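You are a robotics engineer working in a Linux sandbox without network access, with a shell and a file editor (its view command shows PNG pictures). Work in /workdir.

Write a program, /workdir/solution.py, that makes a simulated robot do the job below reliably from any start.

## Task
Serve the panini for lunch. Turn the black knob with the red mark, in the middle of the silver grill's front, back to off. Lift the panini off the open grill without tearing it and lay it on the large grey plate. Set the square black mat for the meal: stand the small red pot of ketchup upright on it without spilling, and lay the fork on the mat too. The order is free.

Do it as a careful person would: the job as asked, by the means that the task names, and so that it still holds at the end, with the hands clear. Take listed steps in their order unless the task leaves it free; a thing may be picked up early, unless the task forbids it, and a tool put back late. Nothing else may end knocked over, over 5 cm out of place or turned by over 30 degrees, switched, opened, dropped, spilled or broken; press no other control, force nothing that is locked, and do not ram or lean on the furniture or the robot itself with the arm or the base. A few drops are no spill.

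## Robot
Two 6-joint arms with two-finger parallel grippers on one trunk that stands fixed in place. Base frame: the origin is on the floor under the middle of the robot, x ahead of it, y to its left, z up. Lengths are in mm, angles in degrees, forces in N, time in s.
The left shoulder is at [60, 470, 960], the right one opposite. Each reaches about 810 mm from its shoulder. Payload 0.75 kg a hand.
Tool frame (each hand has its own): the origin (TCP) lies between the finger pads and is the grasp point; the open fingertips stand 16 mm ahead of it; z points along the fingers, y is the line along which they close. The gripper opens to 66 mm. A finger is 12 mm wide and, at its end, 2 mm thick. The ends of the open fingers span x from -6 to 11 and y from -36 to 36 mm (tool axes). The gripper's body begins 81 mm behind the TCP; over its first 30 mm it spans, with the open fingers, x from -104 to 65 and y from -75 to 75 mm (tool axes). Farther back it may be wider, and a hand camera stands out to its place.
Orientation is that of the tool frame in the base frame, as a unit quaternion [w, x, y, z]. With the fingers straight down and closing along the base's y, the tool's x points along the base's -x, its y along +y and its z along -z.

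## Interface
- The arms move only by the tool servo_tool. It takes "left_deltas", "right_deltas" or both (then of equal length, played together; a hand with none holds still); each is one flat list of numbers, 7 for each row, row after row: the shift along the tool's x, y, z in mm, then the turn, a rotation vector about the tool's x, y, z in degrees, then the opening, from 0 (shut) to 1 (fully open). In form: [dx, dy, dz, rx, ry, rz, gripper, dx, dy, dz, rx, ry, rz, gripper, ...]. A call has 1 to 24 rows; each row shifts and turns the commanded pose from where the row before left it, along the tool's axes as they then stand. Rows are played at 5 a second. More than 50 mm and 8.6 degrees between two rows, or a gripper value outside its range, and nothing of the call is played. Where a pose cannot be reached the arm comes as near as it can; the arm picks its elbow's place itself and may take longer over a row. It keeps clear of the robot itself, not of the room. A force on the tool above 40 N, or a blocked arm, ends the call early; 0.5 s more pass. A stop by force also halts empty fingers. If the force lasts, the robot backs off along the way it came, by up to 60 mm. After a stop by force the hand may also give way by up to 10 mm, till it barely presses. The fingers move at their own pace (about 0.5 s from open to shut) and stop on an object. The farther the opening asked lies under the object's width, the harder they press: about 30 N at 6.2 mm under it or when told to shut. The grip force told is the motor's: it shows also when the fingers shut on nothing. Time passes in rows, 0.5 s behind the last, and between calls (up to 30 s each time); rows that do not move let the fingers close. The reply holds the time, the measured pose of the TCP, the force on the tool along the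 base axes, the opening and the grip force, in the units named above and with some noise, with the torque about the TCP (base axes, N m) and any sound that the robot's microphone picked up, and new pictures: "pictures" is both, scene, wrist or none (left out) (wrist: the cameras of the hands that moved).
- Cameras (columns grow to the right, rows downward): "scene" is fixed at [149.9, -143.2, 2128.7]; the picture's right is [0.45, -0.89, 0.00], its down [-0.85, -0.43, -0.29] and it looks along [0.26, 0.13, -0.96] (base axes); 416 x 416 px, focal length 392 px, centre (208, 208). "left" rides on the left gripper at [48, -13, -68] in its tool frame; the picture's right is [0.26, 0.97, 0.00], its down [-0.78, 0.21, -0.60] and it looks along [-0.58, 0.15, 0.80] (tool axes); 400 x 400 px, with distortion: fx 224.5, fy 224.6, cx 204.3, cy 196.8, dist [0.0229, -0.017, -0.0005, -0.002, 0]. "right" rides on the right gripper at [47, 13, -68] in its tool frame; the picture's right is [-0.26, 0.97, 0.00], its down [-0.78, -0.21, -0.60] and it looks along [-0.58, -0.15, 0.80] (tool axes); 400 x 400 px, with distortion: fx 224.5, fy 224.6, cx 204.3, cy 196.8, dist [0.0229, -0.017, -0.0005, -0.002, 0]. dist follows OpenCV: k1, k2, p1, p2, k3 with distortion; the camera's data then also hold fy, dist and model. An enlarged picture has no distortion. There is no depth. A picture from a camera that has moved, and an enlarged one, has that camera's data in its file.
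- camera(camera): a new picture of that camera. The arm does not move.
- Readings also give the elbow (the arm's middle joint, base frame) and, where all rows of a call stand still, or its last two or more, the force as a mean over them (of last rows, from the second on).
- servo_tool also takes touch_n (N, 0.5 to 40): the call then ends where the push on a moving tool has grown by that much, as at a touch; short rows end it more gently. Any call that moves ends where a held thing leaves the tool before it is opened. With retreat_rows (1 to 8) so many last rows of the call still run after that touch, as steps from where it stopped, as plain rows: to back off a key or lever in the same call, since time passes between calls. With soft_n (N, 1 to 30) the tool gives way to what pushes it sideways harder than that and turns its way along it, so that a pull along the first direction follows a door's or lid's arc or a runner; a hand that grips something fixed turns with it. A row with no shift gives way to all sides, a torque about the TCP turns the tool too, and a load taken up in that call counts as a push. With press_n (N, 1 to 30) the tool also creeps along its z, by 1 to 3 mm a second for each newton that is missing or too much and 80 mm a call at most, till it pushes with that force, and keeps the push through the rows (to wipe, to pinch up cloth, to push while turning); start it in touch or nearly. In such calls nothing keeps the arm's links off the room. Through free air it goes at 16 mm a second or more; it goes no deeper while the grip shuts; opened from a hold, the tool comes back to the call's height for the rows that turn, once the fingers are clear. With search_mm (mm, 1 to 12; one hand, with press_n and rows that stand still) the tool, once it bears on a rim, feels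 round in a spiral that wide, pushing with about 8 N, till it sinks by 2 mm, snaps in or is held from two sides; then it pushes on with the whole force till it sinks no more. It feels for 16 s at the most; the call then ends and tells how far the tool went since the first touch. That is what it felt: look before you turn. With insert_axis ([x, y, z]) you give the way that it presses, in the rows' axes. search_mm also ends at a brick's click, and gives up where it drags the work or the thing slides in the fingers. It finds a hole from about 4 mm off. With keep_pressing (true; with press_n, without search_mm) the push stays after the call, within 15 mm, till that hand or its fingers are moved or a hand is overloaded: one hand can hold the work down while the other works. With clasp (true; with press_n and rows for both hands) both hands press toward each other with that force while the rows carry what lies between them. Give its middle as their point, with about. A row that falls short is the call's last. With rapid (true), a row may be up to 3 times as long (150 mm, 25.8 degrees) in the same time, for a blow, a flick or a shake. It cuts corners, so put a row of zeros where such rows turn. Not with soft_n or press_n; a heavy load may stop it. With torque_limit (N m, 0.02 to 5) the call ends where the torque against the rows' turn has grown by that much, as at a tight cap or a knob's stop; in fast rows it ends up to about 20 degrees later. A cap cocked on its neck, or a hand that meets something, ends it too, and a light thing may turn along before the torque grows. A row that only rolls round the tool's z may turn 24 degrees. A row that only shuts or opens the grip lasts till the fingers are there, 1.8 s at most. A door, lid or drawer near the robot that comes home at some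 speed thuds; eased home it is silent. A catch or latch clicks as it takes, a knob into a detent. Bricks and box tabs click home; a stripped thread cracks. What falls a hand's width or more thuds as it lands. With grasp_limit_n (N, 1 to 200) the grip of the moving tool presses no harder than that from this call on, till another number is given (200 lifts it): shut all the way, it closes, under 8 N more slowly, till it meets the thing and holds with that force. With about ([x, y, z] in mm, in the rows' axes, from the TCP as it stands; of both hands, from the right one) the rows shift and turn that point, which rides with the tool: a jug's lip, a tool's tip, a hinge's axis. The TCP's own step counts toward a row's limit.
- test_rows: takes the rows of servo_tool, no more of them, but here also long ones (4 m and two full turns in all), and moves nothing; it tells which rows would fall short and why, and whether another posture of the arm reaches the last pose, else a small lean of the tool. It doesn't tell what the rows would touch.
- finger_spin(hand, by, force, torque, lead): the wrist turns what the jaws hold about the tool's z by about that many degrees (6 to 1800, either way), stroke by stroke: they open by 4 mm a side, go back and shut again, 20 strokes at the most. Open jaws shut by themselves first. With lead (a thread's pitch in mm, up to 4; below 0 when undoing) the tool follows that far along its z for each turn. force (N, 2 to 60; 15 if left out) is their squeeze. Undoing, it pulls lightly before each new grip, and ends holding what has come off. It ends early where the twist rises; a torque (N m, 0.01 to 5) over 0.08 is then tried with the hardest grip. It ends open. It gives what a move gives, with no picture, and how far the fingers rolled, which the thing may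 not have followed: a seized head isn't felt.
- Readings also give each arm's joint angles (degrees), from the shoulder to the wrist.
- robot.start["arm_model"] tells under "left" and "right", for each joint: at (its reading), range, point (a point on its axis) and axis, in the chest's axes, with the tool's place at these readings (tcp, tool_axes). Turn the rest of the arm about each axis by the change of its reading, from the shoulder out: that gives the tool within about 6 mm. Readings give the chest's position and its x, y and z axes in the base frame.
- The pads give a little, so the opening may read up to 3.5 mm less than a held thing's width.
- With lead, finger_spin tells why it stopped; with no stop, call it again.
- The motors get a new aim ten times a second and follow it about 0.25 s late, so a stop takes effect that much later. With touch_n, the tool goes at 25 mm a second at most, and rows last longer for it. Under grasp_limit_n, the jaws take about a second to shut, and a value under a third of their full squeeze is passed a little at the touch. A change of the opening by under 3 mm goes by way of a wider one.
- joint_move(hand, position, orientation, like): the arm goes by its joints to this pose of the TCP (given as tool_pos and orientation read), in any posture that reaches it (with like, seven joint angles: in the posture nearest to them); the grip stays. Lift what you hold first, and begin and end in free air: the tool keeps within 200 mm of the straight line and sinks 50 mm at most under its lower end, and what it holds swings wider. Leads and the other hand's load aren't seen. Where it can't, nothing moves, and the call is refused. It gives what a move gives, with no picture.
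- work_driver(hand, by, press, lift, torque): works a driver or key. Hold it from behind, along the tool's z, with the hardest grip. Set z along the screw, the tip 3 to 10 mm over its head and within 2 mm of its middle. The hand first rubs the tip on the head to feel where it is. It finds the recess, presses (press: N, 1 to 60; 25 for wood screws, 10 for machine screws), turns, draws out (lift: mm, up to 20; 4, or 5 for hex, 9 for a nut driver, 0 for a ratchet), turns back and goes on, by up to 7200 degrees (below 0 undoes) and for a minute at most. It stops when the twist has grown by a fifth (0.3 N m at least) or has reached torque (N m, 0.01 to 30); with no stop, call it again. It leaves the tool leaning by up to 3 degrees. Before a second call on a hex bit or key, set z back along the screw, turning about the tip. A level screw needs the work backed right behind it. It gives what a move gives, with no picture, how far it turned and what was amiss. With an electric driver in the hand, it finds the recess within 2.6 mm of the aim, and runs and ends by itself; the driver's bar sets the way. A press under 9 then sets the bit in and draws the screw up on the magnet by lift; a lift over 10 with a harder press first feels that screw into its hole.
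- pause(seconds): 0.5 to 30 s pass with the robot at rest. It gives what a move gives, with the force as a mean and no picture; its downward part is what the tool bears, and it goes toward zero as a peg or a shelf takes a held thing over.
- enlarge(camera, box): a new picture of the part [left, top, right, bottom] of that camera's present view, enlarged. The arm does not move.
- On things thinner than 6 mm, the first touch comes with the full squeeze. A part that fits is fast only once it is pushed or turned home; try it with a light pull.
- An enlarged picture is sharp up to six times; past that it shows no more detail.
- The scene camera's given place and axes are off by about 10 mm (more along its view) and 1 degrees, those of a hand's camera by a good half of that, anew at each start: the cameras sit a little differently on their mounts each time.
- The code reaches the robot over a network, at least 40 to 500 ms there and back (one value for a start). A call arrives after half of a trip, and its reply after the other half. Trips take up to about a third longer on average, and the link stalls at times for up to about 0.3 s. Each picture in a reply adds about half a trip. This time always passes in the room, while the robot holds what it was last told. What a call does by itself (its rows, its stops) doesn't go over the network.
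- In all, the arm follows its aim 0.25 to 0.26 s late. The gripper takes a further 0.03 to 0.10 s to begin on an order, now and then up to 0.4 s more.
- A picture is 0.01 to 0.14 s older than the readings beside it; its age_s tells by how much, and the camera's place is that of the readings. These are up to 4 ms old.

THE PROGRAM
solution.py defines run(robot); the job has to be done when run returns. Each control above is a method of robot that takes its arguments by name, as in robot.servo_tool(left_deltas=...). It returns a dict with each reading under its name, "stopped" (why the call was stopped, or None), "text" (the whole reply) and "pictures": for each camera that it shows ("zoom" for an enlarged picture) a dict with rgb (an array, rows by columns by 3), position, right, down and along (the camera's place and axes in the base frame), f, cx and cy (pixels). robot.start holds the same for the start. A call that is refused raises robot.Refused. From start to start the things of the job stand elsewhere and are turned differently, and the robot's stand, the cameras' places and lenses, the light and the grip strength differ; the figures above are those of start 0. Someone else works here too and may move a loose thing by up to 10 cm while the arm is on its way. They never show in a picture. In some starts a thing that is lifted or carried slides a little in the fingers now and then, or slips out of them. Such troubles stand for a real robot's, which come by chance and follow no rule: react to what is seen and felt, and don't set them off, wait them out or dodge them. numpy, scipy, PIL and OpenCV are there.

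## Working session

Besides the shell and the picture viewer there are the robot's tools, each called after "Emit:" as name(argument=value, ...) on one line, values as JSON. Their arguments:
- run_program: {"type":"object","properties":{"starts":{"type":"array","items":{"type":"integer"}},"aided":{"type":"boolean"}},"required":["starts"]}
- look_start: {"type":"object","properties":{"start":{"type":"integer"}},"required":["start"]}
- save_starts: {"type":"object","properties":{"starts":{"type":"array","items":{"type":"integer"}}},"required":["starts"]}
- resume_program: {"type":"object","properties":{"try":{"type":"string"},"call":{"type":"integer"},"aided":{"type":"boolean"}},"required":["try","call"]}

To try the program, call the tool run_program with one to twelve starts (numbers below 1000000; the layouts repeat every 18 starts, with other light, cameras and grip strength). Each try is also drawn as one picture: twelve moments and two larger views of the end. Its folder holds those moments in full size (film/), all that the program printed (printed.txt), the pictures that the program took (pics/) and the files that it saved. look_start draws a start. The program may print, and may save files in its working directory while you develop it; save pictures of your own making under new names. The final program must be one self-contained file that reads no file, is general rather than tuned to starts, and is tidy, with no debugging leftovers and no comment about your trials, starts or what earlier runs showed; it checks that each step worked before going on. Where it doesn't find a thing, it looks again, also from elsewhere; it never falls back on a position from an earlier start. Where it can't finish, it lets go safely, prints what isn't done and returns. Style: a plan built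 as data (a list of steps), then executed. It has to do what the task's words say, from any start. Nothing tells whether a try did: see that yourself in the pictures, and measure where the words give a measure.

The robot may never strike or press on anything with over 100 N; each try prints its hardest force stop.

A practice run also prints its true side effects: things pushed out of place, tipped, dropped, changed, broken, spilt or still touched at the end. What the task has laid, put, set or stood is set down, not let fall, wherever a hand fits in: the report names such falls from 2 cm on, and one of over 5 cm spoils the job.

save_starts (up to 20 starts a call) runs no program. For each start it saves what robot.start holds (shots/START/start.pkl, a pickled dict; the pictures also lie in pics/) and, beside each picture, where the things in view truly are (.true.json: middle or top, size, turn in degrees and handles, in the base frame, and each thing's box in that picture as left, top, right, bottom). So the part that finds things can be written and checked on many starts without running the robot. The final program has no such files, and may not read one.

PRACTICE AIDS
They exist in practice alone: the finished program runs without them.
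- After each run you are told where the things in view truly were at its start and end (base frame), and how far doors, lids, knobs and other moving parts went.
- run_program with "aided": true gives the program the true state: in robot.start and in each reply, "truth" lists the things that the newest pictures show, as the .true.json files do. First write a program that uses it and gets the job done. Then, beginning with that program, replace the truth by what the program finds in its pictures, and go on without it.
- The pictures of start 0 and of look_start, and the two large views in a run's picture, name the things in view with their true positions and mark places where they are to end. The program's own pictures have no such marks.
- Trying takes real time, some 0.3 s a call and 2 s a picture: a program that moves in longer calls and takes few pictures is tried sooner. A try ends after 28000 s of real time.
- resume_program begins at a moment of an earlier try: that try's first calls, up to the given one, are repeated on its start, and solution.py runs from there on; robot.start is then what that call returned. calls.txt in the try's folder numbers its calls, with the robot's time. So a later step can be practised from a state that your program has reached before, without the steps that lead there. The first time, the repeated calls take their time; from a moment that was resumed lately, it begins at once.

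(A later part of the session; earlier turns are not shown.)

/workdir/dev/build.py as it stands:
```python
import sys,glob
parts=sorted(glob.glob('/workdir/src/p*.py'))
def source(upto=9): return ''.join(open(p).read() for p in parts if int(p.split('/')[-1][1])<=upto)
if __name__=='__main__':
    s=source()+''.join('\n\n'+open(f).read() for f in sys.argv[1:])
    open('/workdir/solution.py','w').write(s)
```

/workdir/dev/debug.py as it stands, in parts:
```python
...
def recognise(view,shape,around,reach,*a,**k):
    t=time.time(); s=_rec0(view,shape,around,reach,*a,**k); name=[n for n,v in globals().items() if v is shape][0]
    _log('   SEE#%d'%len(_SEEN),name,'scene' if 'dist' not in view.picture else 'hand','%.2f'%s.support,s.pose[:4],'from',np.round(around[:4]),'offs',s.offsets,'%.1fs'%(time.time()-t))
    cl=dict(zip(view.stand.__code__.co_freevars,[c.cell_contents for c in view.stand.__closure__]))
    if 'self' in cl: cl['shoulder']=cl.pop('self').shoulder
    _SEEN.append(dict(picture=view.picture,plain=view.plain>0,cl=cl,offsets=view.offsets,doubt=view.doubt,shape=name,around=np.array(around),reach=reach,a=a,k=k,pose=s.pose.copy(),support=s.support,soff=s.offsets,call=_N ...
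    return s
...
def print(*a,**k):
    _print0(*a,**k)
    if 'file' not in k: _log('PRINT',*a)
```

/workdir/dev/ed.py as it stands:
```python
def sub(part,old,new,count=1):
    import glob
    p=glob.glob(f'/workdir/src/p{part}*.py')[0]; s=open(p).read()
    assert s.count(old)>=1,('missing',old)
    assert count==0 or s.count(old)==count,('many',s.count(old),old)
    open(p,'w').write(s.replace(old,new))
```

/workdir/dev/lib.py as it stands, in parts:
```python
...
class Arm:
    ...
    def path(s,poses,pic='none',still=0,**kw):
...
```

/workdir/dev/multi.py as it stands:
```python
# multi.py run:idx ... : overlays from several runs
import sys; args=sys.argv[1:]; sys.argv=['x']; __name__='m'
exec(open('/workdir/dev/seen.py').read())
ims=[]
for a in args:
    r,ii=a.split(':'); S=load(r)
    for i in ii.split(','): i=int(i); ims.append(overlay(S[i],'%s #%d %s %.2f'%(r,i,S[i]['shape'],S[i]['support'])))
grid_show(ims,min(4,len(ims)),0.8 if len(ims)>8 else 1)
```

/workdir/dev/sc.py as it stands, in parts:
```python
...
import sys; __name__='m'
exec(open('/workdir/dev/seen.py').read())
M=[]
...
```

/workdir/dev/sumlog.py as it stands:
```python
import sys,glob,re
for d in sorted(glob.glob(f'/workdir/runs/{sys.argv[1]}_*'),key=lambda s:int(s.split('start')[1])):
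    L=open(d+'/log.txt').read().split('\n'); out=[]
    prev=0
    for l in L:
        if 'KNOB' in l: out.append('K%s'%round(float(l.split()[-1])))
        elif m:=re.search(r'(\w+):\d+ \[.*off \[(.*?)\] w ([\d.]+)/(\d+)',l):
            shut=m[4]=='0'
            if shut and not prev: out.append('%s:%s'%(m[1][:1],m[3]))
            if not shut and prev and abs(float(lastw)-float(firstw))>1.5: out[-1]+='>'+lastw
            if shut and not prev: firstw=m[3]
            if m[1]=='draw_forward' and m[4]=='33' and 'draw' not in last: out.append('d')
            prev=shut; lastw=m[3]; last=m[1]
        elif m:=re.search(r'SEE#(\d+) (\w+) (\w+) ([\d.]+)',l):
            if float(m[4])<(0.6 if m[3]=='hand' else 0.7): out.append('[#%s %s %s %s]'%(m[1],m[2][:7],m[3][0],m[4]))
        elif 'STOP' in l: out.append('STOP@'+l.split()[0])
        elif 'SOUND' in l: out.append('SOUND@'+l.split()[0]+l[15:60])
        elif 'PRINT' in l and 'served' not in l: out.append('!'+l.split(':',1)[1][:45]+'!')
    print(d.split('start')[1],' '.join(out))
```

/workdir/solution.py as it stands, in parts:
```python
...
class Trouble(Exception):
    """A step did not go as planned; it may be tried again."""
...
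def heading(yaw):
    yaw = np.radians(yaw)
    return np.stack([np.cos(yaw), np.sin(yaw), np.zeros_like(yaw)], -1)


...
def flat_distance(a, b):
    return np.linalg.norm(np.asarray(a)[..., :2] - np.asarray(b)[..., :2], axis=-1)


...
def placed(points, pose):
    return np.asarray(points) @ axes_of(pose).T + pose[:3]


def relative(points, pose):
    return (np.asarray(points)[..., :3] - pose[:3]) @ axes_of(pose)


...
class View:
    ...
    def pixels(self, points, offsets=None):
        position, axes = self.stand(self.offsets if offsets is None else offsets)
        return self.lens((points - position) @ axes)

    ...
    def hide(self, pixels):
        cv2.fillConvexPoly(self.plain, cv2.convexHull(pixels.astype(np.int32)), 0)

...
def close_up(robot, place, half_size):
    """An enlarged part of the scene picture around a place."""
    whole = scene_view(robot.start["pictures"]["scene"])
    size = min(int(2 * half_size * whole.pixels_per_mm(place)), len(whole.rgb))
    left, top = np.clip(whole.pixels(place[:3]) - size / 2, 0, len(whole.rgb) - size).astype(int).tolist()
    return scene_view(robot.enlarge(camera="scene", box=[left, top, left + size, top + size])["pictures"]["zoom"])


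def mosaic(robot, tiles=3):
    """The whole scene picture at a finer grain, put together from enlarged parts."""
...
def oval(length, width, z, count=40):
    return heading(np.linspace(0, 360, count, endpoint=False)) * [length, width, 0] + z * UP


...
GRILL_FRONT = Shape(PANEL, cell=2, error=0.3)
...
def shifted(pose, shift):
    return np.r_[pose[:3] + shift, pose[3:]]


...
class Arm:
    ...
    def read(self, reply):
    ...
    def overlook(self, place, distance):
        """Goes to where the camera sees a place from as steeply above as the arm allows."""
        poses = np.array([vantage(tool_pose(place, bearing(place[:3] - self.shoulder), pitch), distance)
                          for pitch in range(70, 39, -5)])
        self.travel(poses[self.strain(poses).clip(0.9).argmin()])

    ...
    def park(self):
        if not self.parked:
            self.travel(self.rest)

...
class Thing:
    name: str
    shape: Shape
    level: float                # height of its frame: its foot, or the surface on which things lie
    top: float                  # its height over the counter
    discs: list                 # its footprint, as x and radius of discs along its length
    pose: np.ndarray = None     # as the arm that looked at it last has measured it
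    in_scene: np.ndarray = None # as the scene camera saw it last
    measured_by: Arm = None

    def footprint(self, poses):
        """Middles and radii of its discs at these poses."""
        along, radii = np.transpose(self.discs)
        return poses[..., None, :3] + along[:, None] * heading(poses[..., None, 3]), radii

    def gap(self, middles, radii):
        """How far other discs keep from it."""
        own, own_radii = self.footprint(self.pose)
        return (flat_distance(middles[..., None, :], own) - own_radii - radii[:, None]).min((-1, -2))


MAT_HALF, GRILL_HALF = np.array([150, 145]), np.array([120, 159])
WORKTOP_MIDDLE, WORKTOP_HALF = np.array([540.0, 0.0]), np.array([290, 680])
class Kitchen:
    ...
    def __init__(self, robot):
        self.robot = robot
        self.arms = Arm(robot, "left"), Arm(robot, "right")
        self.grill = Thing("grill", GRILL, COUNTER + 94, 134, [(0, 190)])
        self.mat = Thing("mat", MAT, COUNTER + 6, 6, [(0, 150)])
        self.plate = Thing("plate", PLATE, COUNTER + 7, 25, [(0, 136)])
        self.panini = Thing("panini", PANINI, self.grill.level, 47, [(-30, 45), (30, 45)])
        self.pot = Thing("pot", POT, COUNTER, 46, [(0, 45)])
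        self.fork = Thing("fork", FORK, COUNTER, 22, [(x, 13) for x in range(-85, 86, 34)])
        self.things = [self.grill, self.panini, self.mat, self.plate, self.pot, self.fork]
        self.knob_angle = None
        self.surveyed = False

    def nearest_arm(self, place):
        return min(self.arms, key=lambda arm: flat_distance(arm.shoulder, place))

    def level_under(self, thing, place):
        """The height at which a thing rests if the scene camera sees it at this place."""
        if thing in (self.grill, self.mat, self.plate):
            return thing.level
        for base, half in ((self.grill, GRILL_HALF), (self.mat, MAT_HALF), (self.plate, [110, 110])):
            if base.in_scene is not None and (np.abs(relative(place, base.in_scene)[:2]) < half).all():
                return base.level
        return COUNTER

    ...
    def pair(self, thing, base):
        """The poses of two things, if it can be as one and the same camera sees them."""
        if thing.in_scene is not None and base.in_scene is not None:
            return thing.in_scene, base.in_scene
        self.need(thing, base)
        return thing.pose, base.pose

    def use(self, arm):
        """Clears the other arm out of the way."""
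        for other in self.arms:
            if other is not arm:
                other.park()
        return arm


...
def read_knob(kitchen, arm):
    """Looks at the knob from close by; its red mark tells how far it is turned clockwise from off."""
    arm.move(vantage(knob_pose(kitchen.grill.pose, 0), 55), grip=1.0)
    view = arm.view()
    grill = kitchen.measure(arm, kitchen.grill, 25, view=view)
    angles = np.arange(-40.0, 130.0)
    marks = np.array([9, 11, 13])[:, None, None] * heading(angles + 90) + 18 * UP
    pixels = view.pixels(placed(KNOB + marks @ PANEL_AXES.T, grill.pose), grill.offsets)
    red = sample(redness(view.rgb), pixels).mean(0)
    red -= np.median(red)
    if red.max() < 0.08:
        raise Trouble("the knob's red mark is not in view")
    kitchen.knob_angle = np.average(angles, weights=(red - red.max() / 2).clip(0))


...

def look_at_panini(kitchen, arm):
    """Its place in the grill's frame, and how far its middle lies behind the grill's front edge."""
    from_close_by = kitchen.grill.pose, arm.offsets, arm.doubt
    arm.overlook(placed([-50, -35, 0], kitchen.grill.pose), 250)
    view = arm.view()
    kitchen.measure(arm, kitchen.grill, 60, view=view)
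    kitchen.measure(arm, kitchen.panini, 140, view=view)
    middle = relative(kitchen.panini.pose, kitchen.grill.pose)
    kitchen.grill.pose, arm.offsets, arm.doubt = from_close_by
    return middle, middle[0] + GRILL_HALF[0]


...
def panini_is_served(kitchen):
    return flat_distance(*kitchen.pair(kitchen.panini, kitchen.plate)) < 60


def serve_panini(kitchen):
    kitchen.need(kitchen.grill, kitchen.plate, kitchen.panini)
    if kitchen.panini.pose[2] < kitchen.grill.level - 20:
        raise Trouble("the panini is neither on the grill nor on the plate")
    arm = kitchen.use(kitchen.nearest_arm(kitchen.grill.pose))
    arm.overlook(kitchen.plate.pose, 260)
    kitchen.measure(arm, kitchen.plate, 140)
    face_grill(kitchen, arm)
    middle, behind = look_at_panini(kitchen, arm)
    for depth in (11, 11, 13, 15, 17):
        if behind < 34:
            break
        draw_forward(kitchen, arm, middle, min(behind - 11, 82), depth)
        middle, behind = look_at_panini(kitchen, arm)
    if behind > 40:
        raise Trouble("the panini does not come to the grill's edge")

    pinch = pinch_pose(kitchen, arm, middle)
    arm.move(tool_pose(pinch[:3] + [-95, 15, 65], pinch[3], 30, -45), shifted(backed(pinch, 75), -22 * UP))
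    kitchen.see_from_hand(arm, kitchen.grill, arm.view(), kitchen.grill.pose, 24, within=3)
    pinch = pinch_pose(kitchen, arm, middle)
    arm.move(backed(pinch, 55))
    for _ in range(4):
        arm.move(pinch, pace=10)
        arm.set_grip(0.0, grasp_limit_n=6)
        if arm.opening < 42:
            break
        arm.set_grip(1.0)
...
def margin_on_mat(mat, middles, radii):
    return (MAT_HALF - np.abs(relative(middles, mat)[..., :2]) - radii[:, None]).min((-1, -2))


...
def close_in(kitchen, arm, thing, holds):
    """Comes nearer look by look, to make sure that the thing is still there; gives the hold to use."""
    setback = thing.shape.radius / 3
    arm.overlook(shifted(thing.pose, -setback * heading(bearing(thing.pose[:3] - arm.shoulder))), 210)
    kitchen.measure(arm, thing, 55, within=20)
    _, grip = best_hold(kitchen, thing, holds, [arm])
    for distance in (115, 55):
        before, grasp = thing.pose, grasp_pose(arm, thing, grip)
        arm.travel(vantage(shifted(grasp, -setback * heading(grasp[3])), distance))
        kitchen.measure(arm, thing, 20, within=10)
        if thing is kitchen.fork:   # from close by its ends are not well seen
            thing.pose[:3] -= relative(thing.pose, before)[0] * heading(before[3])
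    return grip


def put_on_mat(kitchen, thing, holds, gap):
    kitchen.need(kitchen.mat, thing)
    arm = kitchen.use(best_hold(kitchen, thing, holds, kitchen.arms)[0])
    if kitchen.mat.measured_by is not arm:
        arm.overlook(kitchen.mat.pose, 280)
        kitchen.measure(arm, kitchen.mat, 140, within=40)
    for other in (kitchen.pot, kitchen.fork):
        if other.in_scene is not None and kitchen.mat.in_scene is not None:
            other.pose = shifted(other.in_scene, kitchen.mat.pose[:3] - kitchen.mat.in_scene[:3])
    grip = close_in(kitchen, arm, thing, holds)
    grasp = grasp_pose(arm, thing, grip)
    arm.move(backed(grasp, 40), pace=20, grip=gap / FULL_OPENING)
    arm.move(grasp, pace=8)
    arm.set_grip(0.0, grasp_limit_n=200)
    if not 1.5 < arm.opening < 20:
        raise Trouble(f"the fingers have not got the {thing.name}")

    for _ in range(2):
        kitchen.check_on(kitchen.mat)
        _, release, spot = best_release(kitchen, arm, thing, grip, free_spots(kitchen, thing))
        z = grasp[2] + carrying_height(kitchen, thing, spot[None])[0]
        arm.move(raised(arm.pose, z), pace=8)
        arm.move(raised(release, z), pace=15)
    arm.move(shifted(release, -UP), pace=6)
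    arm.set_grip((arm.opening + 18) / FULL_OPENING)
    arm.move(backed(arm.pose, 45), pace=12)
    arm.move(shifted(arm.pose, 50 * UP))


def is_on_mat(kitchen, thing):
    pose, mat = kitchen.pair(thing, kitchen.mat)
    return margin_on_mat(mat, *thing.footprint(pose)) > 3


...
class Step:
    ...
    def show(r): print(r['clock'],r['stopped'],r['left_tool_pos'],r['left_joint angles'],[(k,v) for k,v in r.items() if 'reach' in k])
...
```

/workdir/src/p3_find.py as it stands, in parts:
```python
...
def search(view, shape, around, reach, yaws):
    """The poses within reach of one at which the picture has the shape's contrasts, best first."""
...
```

```bash
cd /workdir && cp -r src src_v2 && cat > /tmp/e.py <<'EOF'
import sys,glob; sys.path.insert(0,'/workdir/dev')
from ed import sub
p=glob.glob('/workdir/src/p6*')[0]; s=open(p).read()
a=s.index('    def level_under('); b=s.index('    def use(self, arm):')
s=s[:a]+'''    def haunts(self, thing):
        """Where the scene camera is to look for a thing, and how far around."""
        if thing is self.panini:
            return [(base.in_scene, 120) for base in (self.plate, self.grill) if base.in_scene is not None]
        return [(np.r_[WORKTOP_MIDDLE, thing.level], WORKTOP_HALF)]

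    def see_in_scene(self, thing, view, around, reach, least=0.5):
        """Looks for a thing in a scene picture; if it has moved, so does the arm's measure of it."""
        sighting = recognise(view, thing.shape, np.r_[around[:3], 0, 0, 0], reach, 45 if thing is self.grill else 180)
        pose = np.r_[sighting.pose[:2], around[2], sighting.pose[3], 0, 0]
        if sighting.support < least or thing.doubted is not None and flat_distance(pose, thing.doubted) < 15:
            return False
        if thing in (self.pot, self.fork) and self.mat.in_scene is not None:
            if (np.abs(relative(pose, self.mat.in_scene)[:2]) < MAT_HALF + 15).all():
                pose[2] = self.mat.level
        if thing.in_scene is None or thing.pose is None:
            thing.pose, thing.measured_by = pose, None
        elif flat_distance(pose, thing.in_scene) > 14:
            thing.pose = np.r_[thing.pose[:2] + pose[:2] - thing.in_scene[:2], pose[2:]]
        thing.in_scene = pose
        return True

    def survey(self):
        """Finds all things with the scene camera, the arms out of its way."""
        if self.surveyed and all(arm.parked for arm in self.arms):
            return
        for arm in self.arms:
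            arm.park()
        view = mosaic(self.robot)
        self.surveyed = True
        for thing in self.things:
            if thing is self.grill and thing.pose is not None:
                continue
            if thing is self.mat and self.grill.in_scene is not None:
                view.hide(view.pixels(placed(oval(190, 200, 0) + [40, 0, 0], self.grill.in_scene)))
            if thing in (self.panini, self.pot, self.fork):
                thing.pose = None
            if not any(self.see_in_scene(thing, view, *haunt) for haunt in self.haunts(thing)):
                thing.pose = thing.in_scene = None

    def check_on(self, thing):
        """Follows a thing that may have been moved, while the hand is full."""
        if thing.in_scene is not None:
            view = close_up(self.robot, thing.in_scene, thing.shape.radius + 130)
            self.see_in_scene(thing, view, thing.in_scene, 120, least=0.4)

    def see_from_hand(self, arm, thing, view, around, reach, within=180.0, least=0.5):
        """Looks for a thing in a hand's picture; one with true edges also sets the joints' offsets right."""
        view.offsets, view.doubt = arm.offsets, arm.doubt * (1e-4 if thing is self.panini else 1)
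        if thing is self.grill:
            yaw = None if thing.in_scene is None else thing.in_scene[3]
            sighting = recognise(view, GRILL_FRONT, around, reach, min(within, 9), yaw)
        else:
            sighting = recognise(view, thing.shape, around, reach, within)
        if sighting.support < least:
            return None
        if thing is not self.panini:
            arm.offsets, arm.doubt = sighting.offsets, sighting.doubt
        thing.pose, thing.measured_by = np.r_[sighting.pose[:2], around[2], sighting.pose[3], 0, 0], arm
        return sighting

    def measure(self, arm, thing, reach, view=None, **options):
        sighting = self.see_from_hand(arm, thing, view or arm.view(), thing.pose, reach, **options)
        if sighting is None:
            raise Trouble(f"the {arm.side} hand does not see the {thing.name} where it was")
        return sighting

    def hunt(self, thing):
        """Looks over the worktop with the hands' cameras for what the scene camera does not show."""
        for arm, azimuth in itertools.product(self.arms, (-50, -25, 0, 20)):
            if thing.pose is None:
                around = np.r_[arm.shoulder[:2], thing.level, 0, 0, 0]
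                around[:3] += 520 * heading(azimuth * arm.outward)
                self.use(arm).overlook(around, 280)
                view = arm.view()
                for x, y in itertools.product((-100, 20, 140), (-120, 0, 120)):
                    if self.see_from_hand(arm, thing, view, shifted(around, [x, y, 0]), 100, least=0.6):
                        return

    def need(self, *things):
        for thing in things:
            self.hunt(thing)
            if thing.pose is None:
                raise Trouble(f"the {thing.name} is nowhere to be seen")

'''+s[b:]
open(p,'w').write(s)
sub(6,'''    pose: np.ndarray = None     # as the arm that looked at it last has measured it
    in_scene: np.ndarray = None # as the scene camera saw it last
''','''    pose: np.ndarray = None     # as the arm that looked at it last has measured it
    in_scene: np.ndarray = None  # as the scene camera saw it last
    doubted: np.ndarray = None  # where the scene camera saw it and no hand has
''')
sub(6,"self.things = [self.grill, self.panini, self.mat, self.plate, self.pot, self.fork]","self.things = [self.grill, self.plate, self.panini, self.mat, self.pot, self.fork]")

sub(7,'''def look_at_panini(kitchen, arm):''','''def look_at_plate(kitchen, arm):
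    """Measures the plate and tells whether the panini lies on it."""
    arm.overlook(kitchen.plate.pose, 260)
    view = arm.view()
    kitchen.measure(arm, kitchen.plate, 140, view)
    return bool(kitchen.see_from_hand(arm, kitchen.panini, view, kitchen.plate.pose, 60))


def look_at_panini(kitchen, arm):''')
sub(7,'''    kitchen.measure(arm, kitchen.grill, 60, view=view)
    kitchen.measure(arm, kitchen.panini, 140, view=view)
''','''    kitchen.measure(arm, kitchen.grill, 60, view)
    if not kitchen.see_from_hand(arm, kitchen.panini, view, shifted(kitchen.grill.pose, [-50, -35, 0]), 140):
        raise Trouble("the panini is not to be seen on the grill")
''')
sub(7,"kitchen.measure(arm, kitchen.grill, 25, view=view)","kitchen.measure(arm, kitchen.grill, 25, view)")
sub(7,'''    return flat_distance(*kitchen.pair(kitchen.panini, kitchen.plate)) < 60
''','''    if kitchen.panini.in_scene is not None and kitchen.plate.in_scene is not None:
        return flat_distance(kitchen.panini.in_scene, kitchen.plate.in_scene) < 70
    kitchen.need(kitchen.plate)
    return look_at_plate(kitchen, kitchen.use(kitchen.nearest_arm(kitchen.plate.pose)))
''')
sub(7,'''    kitchen.need(kitchen.grill, kitchen.plate, kitchen.panini)
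    if kitchen.panini.pose[2] < kitchen.grill.level - 20:
        raise Trouble("the panini is neither on the grill nor on the plate")
    arm = kitchen.use(kitchen.nearest_arm(kitchen.grill.pose))
    arm.overlook(kitchen.plate.pose, 260)
    kitchen.measure(arm, kitchen.plate, 140)
''','''    kitchen.need(kitchen.grill, kitchen.plate)
    arm = kitchen.use(kitchen.nearest_arm(kitchen.grill.pose))
    look_at_plate(kitchen, arm)
''')
sub(7,"kitchen.grill.pose, 24, within=3)","kitchen.grill.pose, 24, within=3, least=0.6)")

sub(8,'''    kitchen.measure(arm, thing, 55, within=20)
''','''    kitchen.measure(arm, thing, 120, within=50)
    thing.doubted = None
''')
sub(8,'''        kitchen.measure(arm, thing, 20, within=10)
''','''        kitchen.measure(arm, thing, 20, within=10, least=0.3 if thing is kitchen.fork else 0.5)
''')
sub(8,'''    kitchen.need(kitchen.mat, thing)
    arm = kitchen.use(''','''    kitchen.hunt(kitchen.pot if thing is kitchen.fork else kitchen.fork)
    kitchen.need(kitchen.mat, thing)
    thing.doubted = thing.doubted if thing.in_scene is None else thing.in_scene
    arm = kitchen.use(''')
sub(8,'''    pose, mat = kitchen.pair(thing, kitchen.mat)
    return margin_on_mat(mat, *thing.footprint(pose)) > 3
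''','''    pose, mat = thing.in_scene, kitchen.mat.in_scene
    if pose is None or mat is None:
        kitchen.need(thing, kitchen.mat)
        pose, mat = thing.pose, kitchen.mat.pose
    return margin_on_mat(mat, *thing.footprint(pose)) > 3
''')
EOF
python /tmp/e.py && python dev/build.py dev/debug.py && python -c "import ast;ast.parse(open('solution.py').read())" && rm -rf runs/024*/pics
```

```text
(no output)
```

```bash
cd /workdir && cat > /tmp/e.py <<'EOF'
import sys,glob; sys.path.insert(0,'/workdir/dev')
from ed import sub
sub(8,'''    kitchen.measure(arm, thing, 120, within=50)
    thing.doubted = None
''','''    if not kitchen.see_from_hand(arm, thing, arm.view(), thing.pose, 120, within=50):
        thing.doubted = thing.in_scene
        raise Trouble(f"the {thing.name} is not where it was seen")
''')
sub(8,'''    thing.doubted = thing.doubted if thing.in_scene is None else thing.in_scene
''','')
sub(8,'''    if not options:
''','''    if not options:
        thing.doubted = thing.in_scene
''')
EOF
python /tmp/e.py && python dev/build.py dev/debug.py && python -c "import ast;ast.parse(open('solution.py').read())"
```

```text
(no output)
```

Emit:
run_program(starts=[58,59,55,60,61,62,63,64])

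```text
start 58: the program ran to its end; ended at 236 s after 170 calls; force stops 0; side effects: none; picture: runs/027_start58/film.png
truly, at the start (base frame, mm): function dial middle [622.0, -248.0, 957.0], turned to 80.5 degrees (shut 0.0, open 80.0); panini middle [718.0, -318.0, 1024.0]; dinner plate middle [398.0, -157.0, 922.0], turned 81.0 degrees; ramekin middle [348.0, 227.0, 933.0], turned -179.0 degrees; table mat top [560.0, 230.0, 916.0], turned -90.0 degrees; fork middle [418.0, 490.0, 921.0], turned -77.0 degrees; heat dial middle [622.0, -320.0, 956.0], turned to 216.0 degrees (shut 0.0, open 216.0); plastic board middle [500.0, 750.0, 915.0], turned 0.0 degrees; top right drawer unit drawer middle [492.0, -490.0, 778.0], slid to 0.0 (shut 0.0, open 475.0); table mat middle [560.0, 230.0, 913.0], turned -90.0 degrees
truly, at the end (base frame, mm): function dial middle [622.0, -248.0, 957.0], turned to -4.6 degrees (shut 0.0, open 80.0); panini middle [367.0, -167.0, 940.0]; dinner plate middle [398.0, -157.0, 922.0], turned 81.0 degrees; ramekin middle [596.0, 269.0, 939.0], turned -173.0 degrees; table mat top [560.0, 230.0, 916.0], turned -90.0 degrees; fork middle [484.0, 237.0, 927.0], turned -91.0 degrees; plastic board middle [500.0, 750.0, 915.0], turned 0.0 degrees
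truly, parts that move: function dial turns from 0 (shut) to 80 (open) degrees: 80.5 at the start, -4.8 to 80.5 on the way, -4.6 at the end; heat dial turns from 0 (shut) to 216 (open) degrees: 216 at the start, 216 to 216 on the way, 216 at the end; top right drawer unit drawer slides from 0 (shut) to 475 (open) mm: 0 at the start, 0 to 0 on the way, 0 at the end; drip drawer slides from 0 (shut) to 95 (open) mm: 0 at the start, 0 to 0 on the way, 0 at the end; upper grill plate turns from 0 (shut) to 21 (open) degrees: 3.7 at the start, 2.9 to 3.7 on the way, 2.9 at the end; grill lid turns from 0 (shut) to 90 (open) degrees: 90 at the start, 90 to 90 on the way, 90 at the end; kettle switch turns from 0 (shut) to 14 (open) degrees: 0 at the start, 0 to 0 on the way, 0 at the end; microwave power dial turns from 0 (shut) to 180 (open) degrees: 180 at the start, 180 to 180 on the way, 180 at the end
The panini is served.

start 59: the program ran to its end; ended at 266 s after 170 calls; force stops 0; side effects: none; picture: runs/027_start59/film.png
truly, at the start (base frame, mm): function dial middle [622.0, -248.0, 957.0], turned to 80.5 degrees (shut 0.0, open 80.0); panini middle [718.0, -318.0, 1024.0]; dinner plate middle [422.0, -96.0, 922.0], turned -81.0 degrees; ramekin middle [336.0, 273.0, 933.0], turned 131.0 degrees; table mat top [610.0, 266.0, 916.0], turned 8.0 degrees; fork middle [353.0, 528.0, 921.0], turned -150.0 degrees; heat dial middle [622.0, -320.0, 956.0], turned to 216.0 degrees (shut 0.0, open 216.0); plastic board middle [500.0, 750.0, 915.0], turned 0.0 degrees; top right drawer unit drawer middle [492.0, -490.0, 778.0], slid to 0.0 (shut 0.0, open 475.0); table mat middle [610.0, 266.0, 913.0], turned 8.0 degrees
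truly, at the end (base frame, mm): function dial middle [622.0, -248.0, 957.0], turned to -7.0 degrees (shut 0.0, open 80.0); panini middle [398.0, -109.0, 938.0]; dinner plate middle [422.0, -96.0, 922.0], turned -81.0 degrees; ramekin middle [578.0, 226.0, 939.0], turned 129.0 degrees; table mat top [609.0, 269.0, 916.0], turned 8.0 degrees; fork middle [596.0, 341.0, 927.0], turned -173.0 degrees; plastic board middle [500.0, 750.0, 915.0], turned 0.0 degrees
truly, parts that move: function dial turns from 0 (shut) to 80 (open) degrees: 80.5 at the start, -7.1 to 80.5 on the way, -7 at the end; heat dial turns from 0 (shut) to 216 (open) degrees: 216 at the start, 216 to 216 on the way, 216 at the end; top right drawer unit drawer slides from 0 (shut) to 475 (open) mm: 0 at the start, 0 to 0 on the way, 0 at the end; drip drawer slides from 0 (shut) to 95 (open) mm: 0 at the start, 0 to 0 on the way, 0 at the end; upper grill plate turns from 0 (shut) to 21 (open) degrees: 3.7 at the start, 2.8 to 3.7 on the way, 2.8 at the end; grill lid turns from 0 (shut) to 90 (open) degrees: 90 at the start, 90 to 90 on the way, 90 at the end; middle cabinet drawer slides from 0 (shut) to 475 (open) mm: 0 at the start, 0 to 0 on the way, 0 at the end; microwave power dial turns from 0 (shut) to 180 (open) degrees: 180 at the start, 180 to 180 on the way, 180 at the end
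The panini is served.

start 55: the program ran to its end; ended at 209 s after 170 calls; force stops 0; side effects: none; picture: runs/027_start55/film.png
truly, at the start (base frame, mm): function dial middle [622.0, -348.0, 957.0], turned to 80.5 degrees (shut 0.0, open 80.0); panini middle [718.0, -418.0, 1024.0]; dinner plate middle [430.0, -187.0, 922.0], turned -175.0 degrees; ramekin middle [377.0, 177.0, 933.0], turned -178.0 degrees; table mat top [618.0, 229.0, 916.0], turned 179.0 degrees; fork middle [344.0, 428.0, 921.0], turned 154.0 degrees; plastic board middle [500.0, 650.0, 915.0], turned 0.0 degrees
truly, at the end (base frame, mm): function dial middle [622.0, -348.0, 957.0], turned to -6.4 degrees (shut 0.0, open 80.0); panini middle [442.0, -186.0, 936.0]; dinner plate middle [430.0, -187.0, 922.0], turned -175.0 degrees; ramekin middle [564.0, 192.0, 939.0], turned -175.0 degrees; table mat top [618.0, 229.0, 916.0], turned 179.0 degrees; fork middle [611.0, 302.0, 927.0], turned 178.0 degrees; plastic board middle [500.0, 650.0, 915.0], turned 0.0 degrees
truly, parts that move: function dial turns from 0 (shut) to 80 (open) degrees: 80.5 at the start, -6.5 to 80.5 on the way, -6.4 at the end; heat dial turns from 0 (shut) to 216 (open) degrees: 216 at the start, 216 to 216 on the way, 216 at the end; drip drawer slides from 0 (shut) to 95 (open) mm: 0 at the start, 0 to 0 on the way, 0 at the end; upper grill plate turns from 0 (shut) to 21 (open) degrees: 3.7 at the start, 2.9 to 3.7 on the way, 2.9 at the end; grill lid turns from 0 (shut) to 90 (open) degrees: 90 at the start, 90 to 90 on the way, 90 at the end; kettle switch turns from 0 (shut) to 14 (open) degrees: 0 at the start, 0 to 0 on the way, 0 at the end; middle cabinet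 drawer slides from 0 (shut) to 475 (open) mm: 0 at the start, 0 to 0 on the way, 0 at the end; microwave power dial turns from 0 (shut) to 180 (open) degrees: 180 at the start, 180 to 180 on the way, 180 at the end
The panini is served.

start 60: the program ran to its end; ended at 228 s after 170 calls; force stops 0; side effects: none; picture: runs/027_start60/film.png
truly, at the start (base frame, mm): function dial middle [622.0, -248.0, 957.0], turned to 80.5 degrees (shut 0.0, open 80.0); panini middle [718.0, -318.0, 1024.0]; dinner plate middle [420.0, -164.0, 922.0], turned -93.0 degrees; ramekin middle [301.0, 265.0, 933.0], turned 166.0 degrees; table mat top [571.0, 258.0, 916.0], turned -159.0 degrees; fork middle [494.0, 529.0, 921.0], turned 178.0 degrees; heat dial middle [622.0, -320.0, 956.0], turned to 216.0 degrees (shut 0.0, open 216.0); table mat middle [571.0, 258.0, 913.0], turned -159.0 degrees; plastic board middle [500.0, 750.0, 915.0], turned 0.0 degrees; top right drawer unit drawer middle [492.0, -490.0, 778.0], slid to 0.0 (shut 0.0, open 475.0)
truly, at the end (base frame, mm): function dial middle [622.0, -248.0, 957.0], turned to -4.6 degrees (shut 0.0, open 80.0); panini middle [430.0, -166.0, 936.0]; dinner plate middle [420.0, -164.0, 922.0], turned -93.0 degrees; ramekin middle [519.0, 173.0, 939.0], turned 178.0 degrees; table mat top [570.0, 260.0, 916.0], turned -159.0 degrees; fork middle [540.0, 326.0, 927.0], turned -159.0 degrees; plastic board middle [500.0, 750.0, 915.0], turned 0.0 degrees
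truly, parts that move: function dial turns from 0 (shut) to 80 (open) degrees: 80.5 at the start, -4.8 to 80.5 on the way, -4.6 at the end; heat dial turns from 0 (shut) to 216 (open) degrees: 216 at the start, 216 to 216 on the way, 216 at the end; top right drawer unit drawer slides from 0 (shut) to 475 (open) mm: 0 at the start, 0 to 0 on the way, 0 at the end; drip drawer slides from 0 (shut) to 95 (open) mm: 0 at the start, 0 to 0 on the way, 0 at the end; upper grill plate turns from 0 (shut) to 21 (open) degrees: 3.7 at the start, 2.8 to 3.7 on the way, 2.8 at the end; grill lid turns from 0 (shut) to 90 (open) degrees: 90 at the start, 90 to 90 on the way, 90 at the end; kettle switch turns from 0 (shut) to 14 (open) degrees: 0 at the start, 0 to 0 on the way, 0 at the end; microwave power dial turns from 0 (shut) to 180 (open) degrees: 180 at the start, 180 to 180 on the way, 180 at the end
The panini is served.

start 61: the program ran to its end; ended at 274 s after 170 calls; force stops 0; side effects: none; picture: runs/027_start61/film.png
truly, at the start (base frame, mm): function dial middle [622.0, -299.0, 957.0], turned to 80.5 degrees (shut 0.0, open 80.0); panini middle [718.0, -368.0, 1024.0]; dinner plate middle [375.0, -228.0, 922.0], turned -1.0 degrees; ramekin middle [300.0, 90.0, 933.0], turned -2.0 degrees; table mat top [560.0, 180.0, 916.0], turned -90.0 degrees; fork middle [512.0, 461.0, 921.0], turned 126.0 degrees; plastic board middle [500.0, 700.0, 915.0], turned 0.0 degrees
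truly, at the end (base frame, mm): function dial middle [622.0, -299.0, 957.0], turned to -6.0 degrees (shut 0.0, open 80.0); panini middle [384.0, -236.0, 936.0]; dinner plate middle [375.0, -228.0, 922.0], turned -1.0 degrees; ramekin middle [599.0, 226.0, 939.0], turned 1.0 degrees; table mat top [560.0, 180.0, 916.0], turned -90.0 degrees; fork middle [488.0, 192.0, 927.0], turned 91.0 degrees; plastic board middle [500.0, 700.0, 915.0], turned 0.0 degrees
truly, parts that move: function dial turns from 0 (shut) to 80 (open) degrees: 80.5 at the start, -6.1 to 80.5 on the way, -6 at the end; heat dial turns from 0 (shut) to 216 (open) degrees: 216 at the start, 216 to 216 on the way, 216 at the end; drip drawer slides from 0 (shut) to 95 (open) mm: 0 at the start, 0 to 0 on the way, 0 at the end; upper grill plate turns from 0 (shut) to 21 (open) degrees: 3.7 at the start, 2.9 to 3.7 on the way, 2.9 at the end; grill lid turns from 0 (shut) to 90 (open) degrees: 90 at the start, 90 to 90 on the way, 90 at the end; top right drawer unit drawer slides from 0 (shut) to 475 (open) mm: 0 at the start, 0 to 0 on the way, 0 at the end; middle cabinet drawer slides from 0 (shut) to 475 (open) mm: 0 at the start, 0 to 0 on the way, 0 at the end; kettle switch turns from 0 (shut) to 14 (open) degrees: 0 at the start, 0 to 0 on the way, 0 at the end
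The panini is served.

start 62: the program ran to its end; ended at 303 s after 200 calls; force stops 0; side effects: none; picture: runs/027_start62/film.png
truly, at the start (base frame, mm): function dial middle [622.0, -299.0, 957.0], turned to 80.5 degrees (shut 0.0, open 80.0); panini middle [718.0, -368.0, 1024.0]; dinner plate middle [400.0, -247.0, 922.0], turned 21.0 degrees; ramekin middle [301.0, 88.0, 933.0], turned 6.0 degrees; table mat top [584.0, 133.0, 916.0], turned -2.0 degrees; fork middle [420.0, 410.0, 921.0], turned 33.0 degrees; plastic board middle [500.0, 700.0, 915.0], turned 0.0 degrees
truly, at the end (base frame, mm): function dial middle [622.0, -299.0, 957.0], turned to -4.8 degrees (shut 0.0, open 80.0); panini middle [429.0, -320.0, 937.0]; dinner plate middle [450.0, -325.0, 922.0], turned 24.0 degrees; ramekin middle [532.0, 101.0, 939.0], turned 9.0 degrees; table mat top [585.0, 136.0, 916.0], turned -2.0 degrees; fork middle [588.0, 211.0, 927.0], turned -2.0 degrees; plastic board middle [500.0, 700.0, 915.0], turned 0.0 degrees
truly, parts that move: function dial turns from 0 (shut) to 80 (open) degrees: 80.5 at the start, -5 to 80.5 on the way, -4.8 at the end; heat dial turns from 0 (shut) to 216 (open) degrees: 216 at the start, 216 to 216 on the way, 216 at the end; drip drawer slides from 0 (shut) to 95 (open) mm: 0 at the start, 0 to 0 on the way, 0 at the end; upper grill plate turns from 0 (shut) to 21 (open) degrees: 3.7 at the start, 2.9 to 3.7 on the way, 2.9 at the end; grill lid turns from 0 (shut) to 90 (open) degrees: 90 at the start, 90 to 90 on the way, 90 at the end; kettle switch turns from 0 (shut) to 14 (open) degrees: 0 at the start, 0 to 0 on the way, 0 at the end; microwave power dial turns from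 0 (shut) to 180 (open) degrees: 180 at the start, 180 to 180 on the way, 180 at the end; left cabinet drawer slides from 0 (shut) to 475 (open) mm: 0 at the start, 0 to 0 on the way, 0 at the end
stand the pot of ketchup on the mat: the left arm was stopped: stopped in row 12 (left hand): the held thing left the tool; the commanded pose is now the measured one
The panini is served.

start 63: the program ran to its end; ended at 215 s after 170 calls; force stops 0; side effects: none; picture: runs/027_start63/film.png
truly, at the start (base frame, mm): function dial middle [622.0, -249.0, 957.0], turned to 80.5 degrees (shut 0.0, open 80.0); panini middle [718.0, -318.0, 1024.0]; dinner plate middle [421.0, -127.0, 922.0], turned -51.0 degrees; ramekin middle [306.0, 208.0, 933.0], turned -134.0 degrees; table mat top [560.0, 230.0, 916.0], turned -90.0 degrees; fork middle [520.0, 511.0, 921.0], turned -134.0 degrees; table mat middle [560.0, 230.0, 913.0], turned -90.0 degrees
truly, at the end (base frame, mm): function dial middle [622.0, -249.0, 957.0], turned to -6.8 degrees (shut 0.0, open 80.0); panini middle [399.0, -137.0, 937.0]; dinner plate middle [421.0, -127.0, 922.0], turned -51.0 degrees; ramekin middle [519.0, 192.0, 939.0], turned -136.0 degrees; table mat top [560.0, 230.0, 916.0], turned -90.0 degrees; fork middle [559.0, 314.0, 927.0], turned 180.0 degrees; plastic board middle [500.0, 750.0, 915.0], turned 0.0 degrees
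truly, parts that move: function dial turns from 0 (shut) to 80 (open) degrees: 80.5 at the start, -6.9 to 80.5 on the way, -6.8 at the end; heat dial turns from 0 (shut) to 216 (open) degrees: 216 at the start, 216 to 216 on the way, 216 at the end; upper grill plate turns from 0 (shut) to 21 (open) degrees: 3.7 at the start, 2.9 to 3.7 on the way, 2.9 at the end; top right drawer unit drawer slides from 0 (shut) to 475 (open) mm: 0 at the start, 0 to 0 on the way, 0 at the end; middle cabinet drawer slides from 0 (shut) to 475 (open) mm: 0 at the start, 0 to 0 on the way, 0 at the end; grill lid turns from 0 (shut) to 90 (open) degrees: 90 at the start, 90 to 90 on the way, 90 at the end; kettle switch turns from 0 (shut) to 14 (open) degrees: 0 at the start, 0 to 0 on the way, 0 at the end; second right drawer unit drawer slides from 0 (shut) to 475 (open) mm: 0 at the start, 0 to 0 on the way, 0 at the end
The panini is served.

start 64: the program ran to its end; ended at 306 s after 194 calls; force stops 1, the hardest at 40 N; side effects: none; picture: runs/027_start64/film.png
truly, at the start (base frame, mm): function dial middle [622.0, -299.0, 957.0], turned to 80.5 degrees (shut 0.0, open 80.0); panini middle [718.0, -368.0, 1024.0]; dinner plate middle [412.0, -220.0, 922.0], turned 77.0 degrees; ramekin middle [319.0, 94.0, 933.0], turned 25.0 degrees; table mat top [580.0, 132.0, 916.0], turned 3.0 degrees; fork middle [381.0, 466.0, 921.0], turned -147.0 degrees; plastic board middle [500.0, 700.0, 915.0], turned 0.0 degrees
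truly, at the end (base frame, mm): function dial middle [622.0, -299.0, 957.0], turned to -4.4 degrees (shut 0.0, open 80.0); panini middle [469.0, -287.0, 936.0]; dinner plate middle [465.0, -288.0, 922.0], turned 79.0 degrees; ramekin middle [526.0, 79.0, 939.0], turned 34.0 degrees; table mat top [580.0, 132.0, 916.0], turned 3.0 degrees; fork middle [579.0, 203.0, 927.0], turned -176.0 degrees; plastic board middle [500.0, 700.0, 915.0], turned 0.0 degrees
truly, parts that move: function dial turns from 0 (shut) to 80 (open) degrees: 80.5 at the start, -4.6 to 80.5 on the way, -4.4 at the end; heat dial turns from 0 (shut) to 216 (open) degrees: 216 at the start, 216 to 216 on the way, 216 at the end; drip drawer slides from 0 (shut) to 95 (open) mm: 0 at the start, 0 to 0 on the way, 0 at the end; upper grill plate turns from 0 (shut) to 21 (open) degrees: 3.7 at the start, 2.7 to 3.7 on the way, 2.7 at the end; grill lid turns from 0 (shut) to 90 (open) degrees: 90 at the start, 90 to 90 on the way, 90 at the end; kettle switch turns from 0 (shut) to 14 (open) degrees: 0 at the start, 0 to 0 on the way, 0 at the end; microwave power dial turns from 0 (shut) to 180 (open) degrees: 180 at the start, 180 to 180 on the way, 180 at the end; microwave timer dial turns from 0 (shut) to 300 (open) degrees: 0 at the start, 0 to 0 on the way, 0 at the end
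lay the panini on the plate: the right hand does not see the grill where it was
The panini is served.
```

```bash
cd /workdir; python dev/sumlog.py 027 | cut -c1-500; grep -n -B12 -A6 "STOP" runs/027_start64/log.txt | cut -c1-200; grep -n -B8 -A2 "PRINT lay" runs/027_start64/log.txt | cut -c1-200
```

```text
55 [#2 PANINI s 0.16] K79 t:35.7 K40 t:8.5 K-3 [#13 PANINI s 0.16] [#19 PANINI h 0.04] d s:33.6>30.0 p:7.1 p:5.7
58 [#2 PANINI s 0.29] K80 t:36.1 K40 t:8.4 K-1 [#13 PANINI s 0.29] [#19 PANINI h 0.03] d s:33.3>29.4 p:6.5 p:5.3
59 [#2 PANINI s 0.25] K80 t:35.9 K41 t:8.4 K-2 [#13 PANINI s 0.25] [#19 PANINI h 0.08] d s:34.2 p:7.3 p:6.1
60 [#2 PANINI s 0.20] K80 t:35.7 K39 t:8.6 K-2 [#13 PANINI s 0.25] [#19 PANINI h 0.05] d s:32.6 p:7.3 p:5.0
61 [#2 PANINI s 0.17] K80 t:36.0 K39 t:8.5 K-2 [#13 PANINI s 0.17] [#19 PANINI h 0.07] d s:34.3 p:7.7 p:6.0
62 [#2 PANINI s 0.25] K80 t:35.8 K39 t:8.4 K-2 [#13 PANINI s 0.29] [#19 PANINI h 0.08] d s:33.1 p:7.1 p:6.2 STOP@152 ! the left arm was stopped: stopped in row 12 !>0.1 p:6.6
63 [#2 PANINI s 0.25] K81 t:36.0 K39 t:9.0 K-2 [#13 PANINI s 0.25] [#19 PANINI h 0.03] d s:32.8 p:7.1 p:4.6
64 [#2 PANINI s 0.18] K81 t:35.5 K40 t:8.4 K-1 [#13 PANINI s 0.13] [#19 PANINI h 0.08] d [#24 GRILL_F h 0.49] ! the right hand does not see the grill where ! [#26 PANINI s 0.25] [#32 PANINI h 0.09] [#35 GRILL_F h 0.59] s:33.8 STOP@139 p:17.7>6.9 p:6.3
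97-123 190.5    SEE#44 POT scene 0.86 [316.3  90.5 909.9   0. ] from [540.   0. 910.   0.] offs [ 0. -0.  7. -0.  0.  0.] 0.6s
98-123 190.5    SEE#45 FORK scene 0.92 [380.  456.  910.  211.8] from [540.   0. 910.   0.] offs [0. 0. 0. 0. 0. 0.] 7.2s
99-124 205.4 l put_on_mat:1133 [ 453.  209. 1160.  -34.   70.    0.] off [ 2.6  2.4 -0.2] w 65.9/66 g 0.1 F [-15.  11. -13.] 
100-127 207.9    SEE#46 MAT hand 1.00 [575.  126.9 916.1   0.7] from [577. 127. 916.   3.] offs [-0.4  0.2  0.2  1.   0.2  0.6] 0.1s
101-128 211.6 l close_in:1114 [ 225.  463. 1093.   -3.   70.    0.] off [-2.3 -0.7 -0.9] w 65.9/66 g 0.1 F [ 6. -3. 10.] 
102-130 212.9    SEE#47 FORK hand 0.89 [382.  459.8 910.  210.4] from [378. 456. 910. 212.] offs [-0.3  0.2  0.2  1.   0.2  0.5] 0.8s
103-131 217.1 l close_in:1121 [276. 398. 999.  30.  50.   0.] off [-1.9 -1.1 -0.7] w 65.9/66 g 0.1 F [-2.  1.  5.] 
104-133 218.4    SEE#48 FORK hand 0.82 [396.  465.8 910.  210.4] from [382. 460. 910. 210.] offs [-0.3  0.2  0.2  0.9  0.2  0.5] 0.1s
105-134 220.5 l close_in:1121 [318. 420. 961.  30.  50.   0.] off [-2.7 -2.1 -1.9] w 65.9/66 g 0.0 F [-1. -1.  7.] 
106-136 221.9    SEE#49 FORK hand 0.83 [401.  470.2 910.  210.4] from [383. 458. 910. 210.] offs [-0.3  0.2  0.2  0.9  0.2  0.5] 0.0s
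107-137 224.2 l put_on_mat:1140 [369. 451. 957.  30.  50.   0.] off [-2.3 -2.  -2.2] w 44.2/44 g 0.0 F [-12.   2.  -0.] 
108-138 226.0 l put_on_mat:1141 [391. 464. 926.  30.  50.   0.] off [-2.  -1.   2.4] w 44.4/44 g 1.0 F [-9. -2.  8.] 
109:139 227.1 STOP stopped in row 1 (left hand): the force on the tool passed its limit at 40 N (the readings are from after the stop); the commanded pose is now the measured one
110-139 227.1 l put_on_mat:1142 [391. 464. 926.  30.  50.   0.] off [-1.2  1.7  2.3] w 17.7/0 g 0.2 F [ 2. -1. -2.] stopped in row 1 (left hand): the force on the tool passed its limit at 40 N (the re
111-140 227.1    SEE#50 MAT scene 0.94 [577.  127.  915.9   2.7] from [577. 127. 916.   0.] offs [ 0.   0.   6.5  0.  -0.  -0. ] 0.2s
112-141 229.4 l put_on_mat:1150 [390. 466. 954.  31.  50.   0.] off [-0.   0.9  2.6] w 6.9/0 g 32.9 F [  3.   1. -11.] 
113-142 234.8 l put_on_mat:1151 [584. 202. 954.   1.  50.   0.] off [-1.1  2.3  7.7] w 6.9/0 g 32.8 F [-15.  12.  -2.] 
114-143 234.8    SEE#51 MAT scene 0.92 [576.9 127.  915.9   2.7] from [577. 127. 916.   0.] offs [ 0.  -0.   7.2  0.  -0.  -0. ] 0.1s
115-144 236.4 l put_on_mat:1150 [584. 202. 954.   1.  50.   0.] off [-0.6  1.6  8. ] w 6.9/0 g 32.7 F [-14.  10.  -3.] 
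51- 64 106.1    SEE#22 GRILL_FRONT hand 0.86 [ 751.6 -295.  1004.3   -0.1] from [ 757. -302. 1004.   -0.] offs [-0.1 -0.2 -0.1 -0.2 -0.5  1. ] 0.2s
52- 64 106.1    SEE#23 PANINI hand 0.96 [ 716.9 -365.1 1004.4  -48.4] from [ 702. -330. 1004.   -0.] offs [-0.1 -0.2 -0.1 -0.2 -0.5  1. ] 0.3s
53- 65 109.2 r draw_forward:924 [ 688. -376. 1089.    9.   42.    0.] off [-0.3 -0.8 -1.6] w 33.0/33 g 0.1 F [-22.  -3.  -7.] 
54- 66 111.1 r draw_forward:925 [ 710. -372. 1049.    9.   42.    0.] off [-0.1 -1.7  9. ] w 33.0/33 g 0.0 F [-22.  -5.  -0.] 
55- 67 115.0 r draw_forward:926 [ 636. -372. 1049.    9.   42.    0.] off [ 0.3 -2.1  8.7] w 33.0/33 g 0.3 F [18.  1.  6.] 
56- 68 116.4 r draw_forward:927 [ 636. -372. 1089.    9.   42.    0.] off [-0.2 -0.2 -2.9] w 33.0/33 g 0.0 F [-2. -1. -9.] 
57- 69 118.1 r look_at_panini:908 [ 542. -371. 1196.   12.   60.    0.] off [ 2.2  0.  -2. ] w 66.0/66 g 0.1 F [-19.  -5. -16.] 
58- 71 119.5    SEE#24 GRILL_FRONT hand 0.49 [ 746.3 -293.8 1003.8   -1.1] from [ 757. -302. 1004.   -0.] offs [-0.2 -0.2 -0.4  0.6 -0.2 -0.7] 0.2s
59: 71 119.5 PRINT lay the panini on the plate: the right hand does not see the grill where it was
60- 72 123.3 r park:650 [ 200. -680. 1190.  -50.   90.    0.] off [ 1.  -0.7 -2.1] w 66.0/66 g 0.0 F [ -6.   9. -14.] 
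61- 82 123.3    SEE#25 PLATE scene 0.95 [ 462.4 -291.7  917.     0. ] from [540.   0. 917.   0.] offs [ 0.   0.   2.4 -0.  -0.   0. ] 0.1s
```

```bash
cd /workdir && python - <<'EOF'
import glob,re
for f in sorted(glob.glob('runs/02[2-7]*/log.txt')):
    L=[l for l in open(f) if 'put_on_mat' in l and ' off ' in l]
    for i,l in enumerate(L[:-3]):
        if '/44 ' in l and '/44 ' in L[i+1]:
            g=lambda l:re.search(r'\[(.*?)\] off \[(.*?)\] w ([\d.]+).*F \[(.*?)\]',l)
            a,b,c,d=map(g,L[i:i+4]); v=lambda m,k:[float(x) for x in m[k].split()]
            print(f[5:16],'pitch',v(b,1)[4],'z',v(b,1)[2],'off',v(a,2)[2],v(b,2)[2],v(c,2)[2],'Fz',v(a,4)[2],v(b,4)[2],v(c,4)[2],'w',c[3],d[3],'STOP' if 'stopped' in L[i+2] else '')
EOF
python dev/multi.py 027_start64:22,24,35 027_start62:24
```

```text
022_start43 pitch 65.0 z 927.0 off 2.4 1.2 0.5 Fz -1.0 7.0 1.0 w 7.2 7.2 
022_start44 pitch 57.0 z 927.0 off -0.1 2.4 2.2 Fz -1.0 14.0 12.0 w 7.3 7.3 
022_start45 pitch 75.0 z 926.0 off -0.2 0.9 0.3 Fz -3.0 8.0 8.0 w 6.6 6.6 
022_start46 pitch 50.0 z 926.0 off 0.3 2.8 2.3 Fz -1.0 18.0 12.0 w 6.7 6.7 
022_start47 pitch 50.0 z 926.0 off -1.2 -0.4 -0.5 Fz -3.0 0.0 1.0 w 7.1 7.1 
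022_start48 pitch 65.0 z 927.0 off 0.2 -0.2 -0.3 Fz -2.0 3.0 1.0 w 7.0 7.0 
022_start49 pitch 75.0 z 926.0 off 2.0 0.8 0.6 Fz -1.0 11.0 14.0 w 7.0 6.6 
022_start50 pitch 65.0 z 927.0 off 1.1 -0.2 -0.5 Fz -3.0 6.0 6.0 w 7.2 7.2 
022_start51 pitch 50.0 z 926.0 off -0.9 0.5 -0.2 Fz 4.0 9.0 11.0 w 6.6 6.5 
022_start52 pitch 85.0 z 926.0 off -0.5 1.9 0.5 Fz 3.0 7.0 5.0 w 6.0 6.0 
022_start53 pitch 57.0 z 927.0 off -0.0 0.4 1.4 Fz -4.0 2.0 -1.0 w 7.3 7.3 
022_start57 pitch 57.0 z 927.0 off 0.2 1.6 2.3 Fz -2.0 2.0 1.0 w 6.9 6.9 
023_start40 pitch 85.0 z 926.0 off -0.3 0.3 -1.0 Fz 7.0 7.0 10.0 w 7.2 7.2 
023_start45 pitch 75.0 z 926.0 off 0.2 1.8 0.8 Fz -3.0 8.0 10.0 w 6.6 6.6 
023_start54 pitch 65.0 z 927.0 off 0.9 3.0 2.4 Fz -2.0 12.0 10.0 w 7.5 7.5 
023_start55 pitch 57.0 z 927.0 off -0.3 -0.0 -0.3 Fz -3.0 13.0 8.0 w 7.0 7.0 
023_start56 pitch 50.0 z 926.0 off 0.1 2.4 2.4 Fz -0.0 2.0 0.0 w 7.2 7.1 
023_start57 pitch 57.0 z 927.0 off -0.7 1.6 1.3 Fz 0.0 2.0 3.0 w 7.2 7.2 
023_start58 pitch 85.0 z 926.0 off 1.1 0.7 0.3 Fz 8.0 6.0 6.0 w 6.8 6.8 
023_start59 pitch 65.0 z 927.0 off -0.1 1.0 1.3 Fz -2.0 15.0 2.0 w 25.7 44.2 STOP
023_start59 pitch 65.0 z 927.0 off -0.8 1.2 0.9 Fz -2.0 14.0 12.0 w 6.1 6.0 
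027_start55 pitch 57.0 z 927.0 off -1.6 -0.4 -0.4 Fz -3.0 8.0 9.0 w 7.1 7.1 
027_start58 pitch 85.0 z 926.0 off 0.1 -0.1 -1.0 Fz 8.0 7.0 7.0 w 6.5 6.5 
027_start59 pitch 65.0 z 927.0 off -0.8 0.3 0.4 Fz -1.0 12.0 13.0 w 7.3 7.3 
027_start60 pitch 75.0 z 926.0 off 1.3 1.5 0.1 Fz -4.0 6.0 8.0 w 7.3 7.3 
027_start61 pitch 65.0 z 927.0 off 1.7 0.3 -1.3 Fz -1.0 6.0 0.0 w 7.7 7.7 
027_start62 pitch 57.0 z 927.0 off 0.2 3.0 3.2 Fz -2.0 20.0 14.0 w 7.1 7.0 
027_start63 pitch 75.0 z 926.0 off -0.2 1.5 0.1 Fz -3.0 8.0 10.0 w 7.1 7.1 
027_start64 pitch 50.0 z 926.0 off -2.2 2.4 2.3 Fz -0.0 8.0 -2.0 w 17.7 6.9 STOP
```

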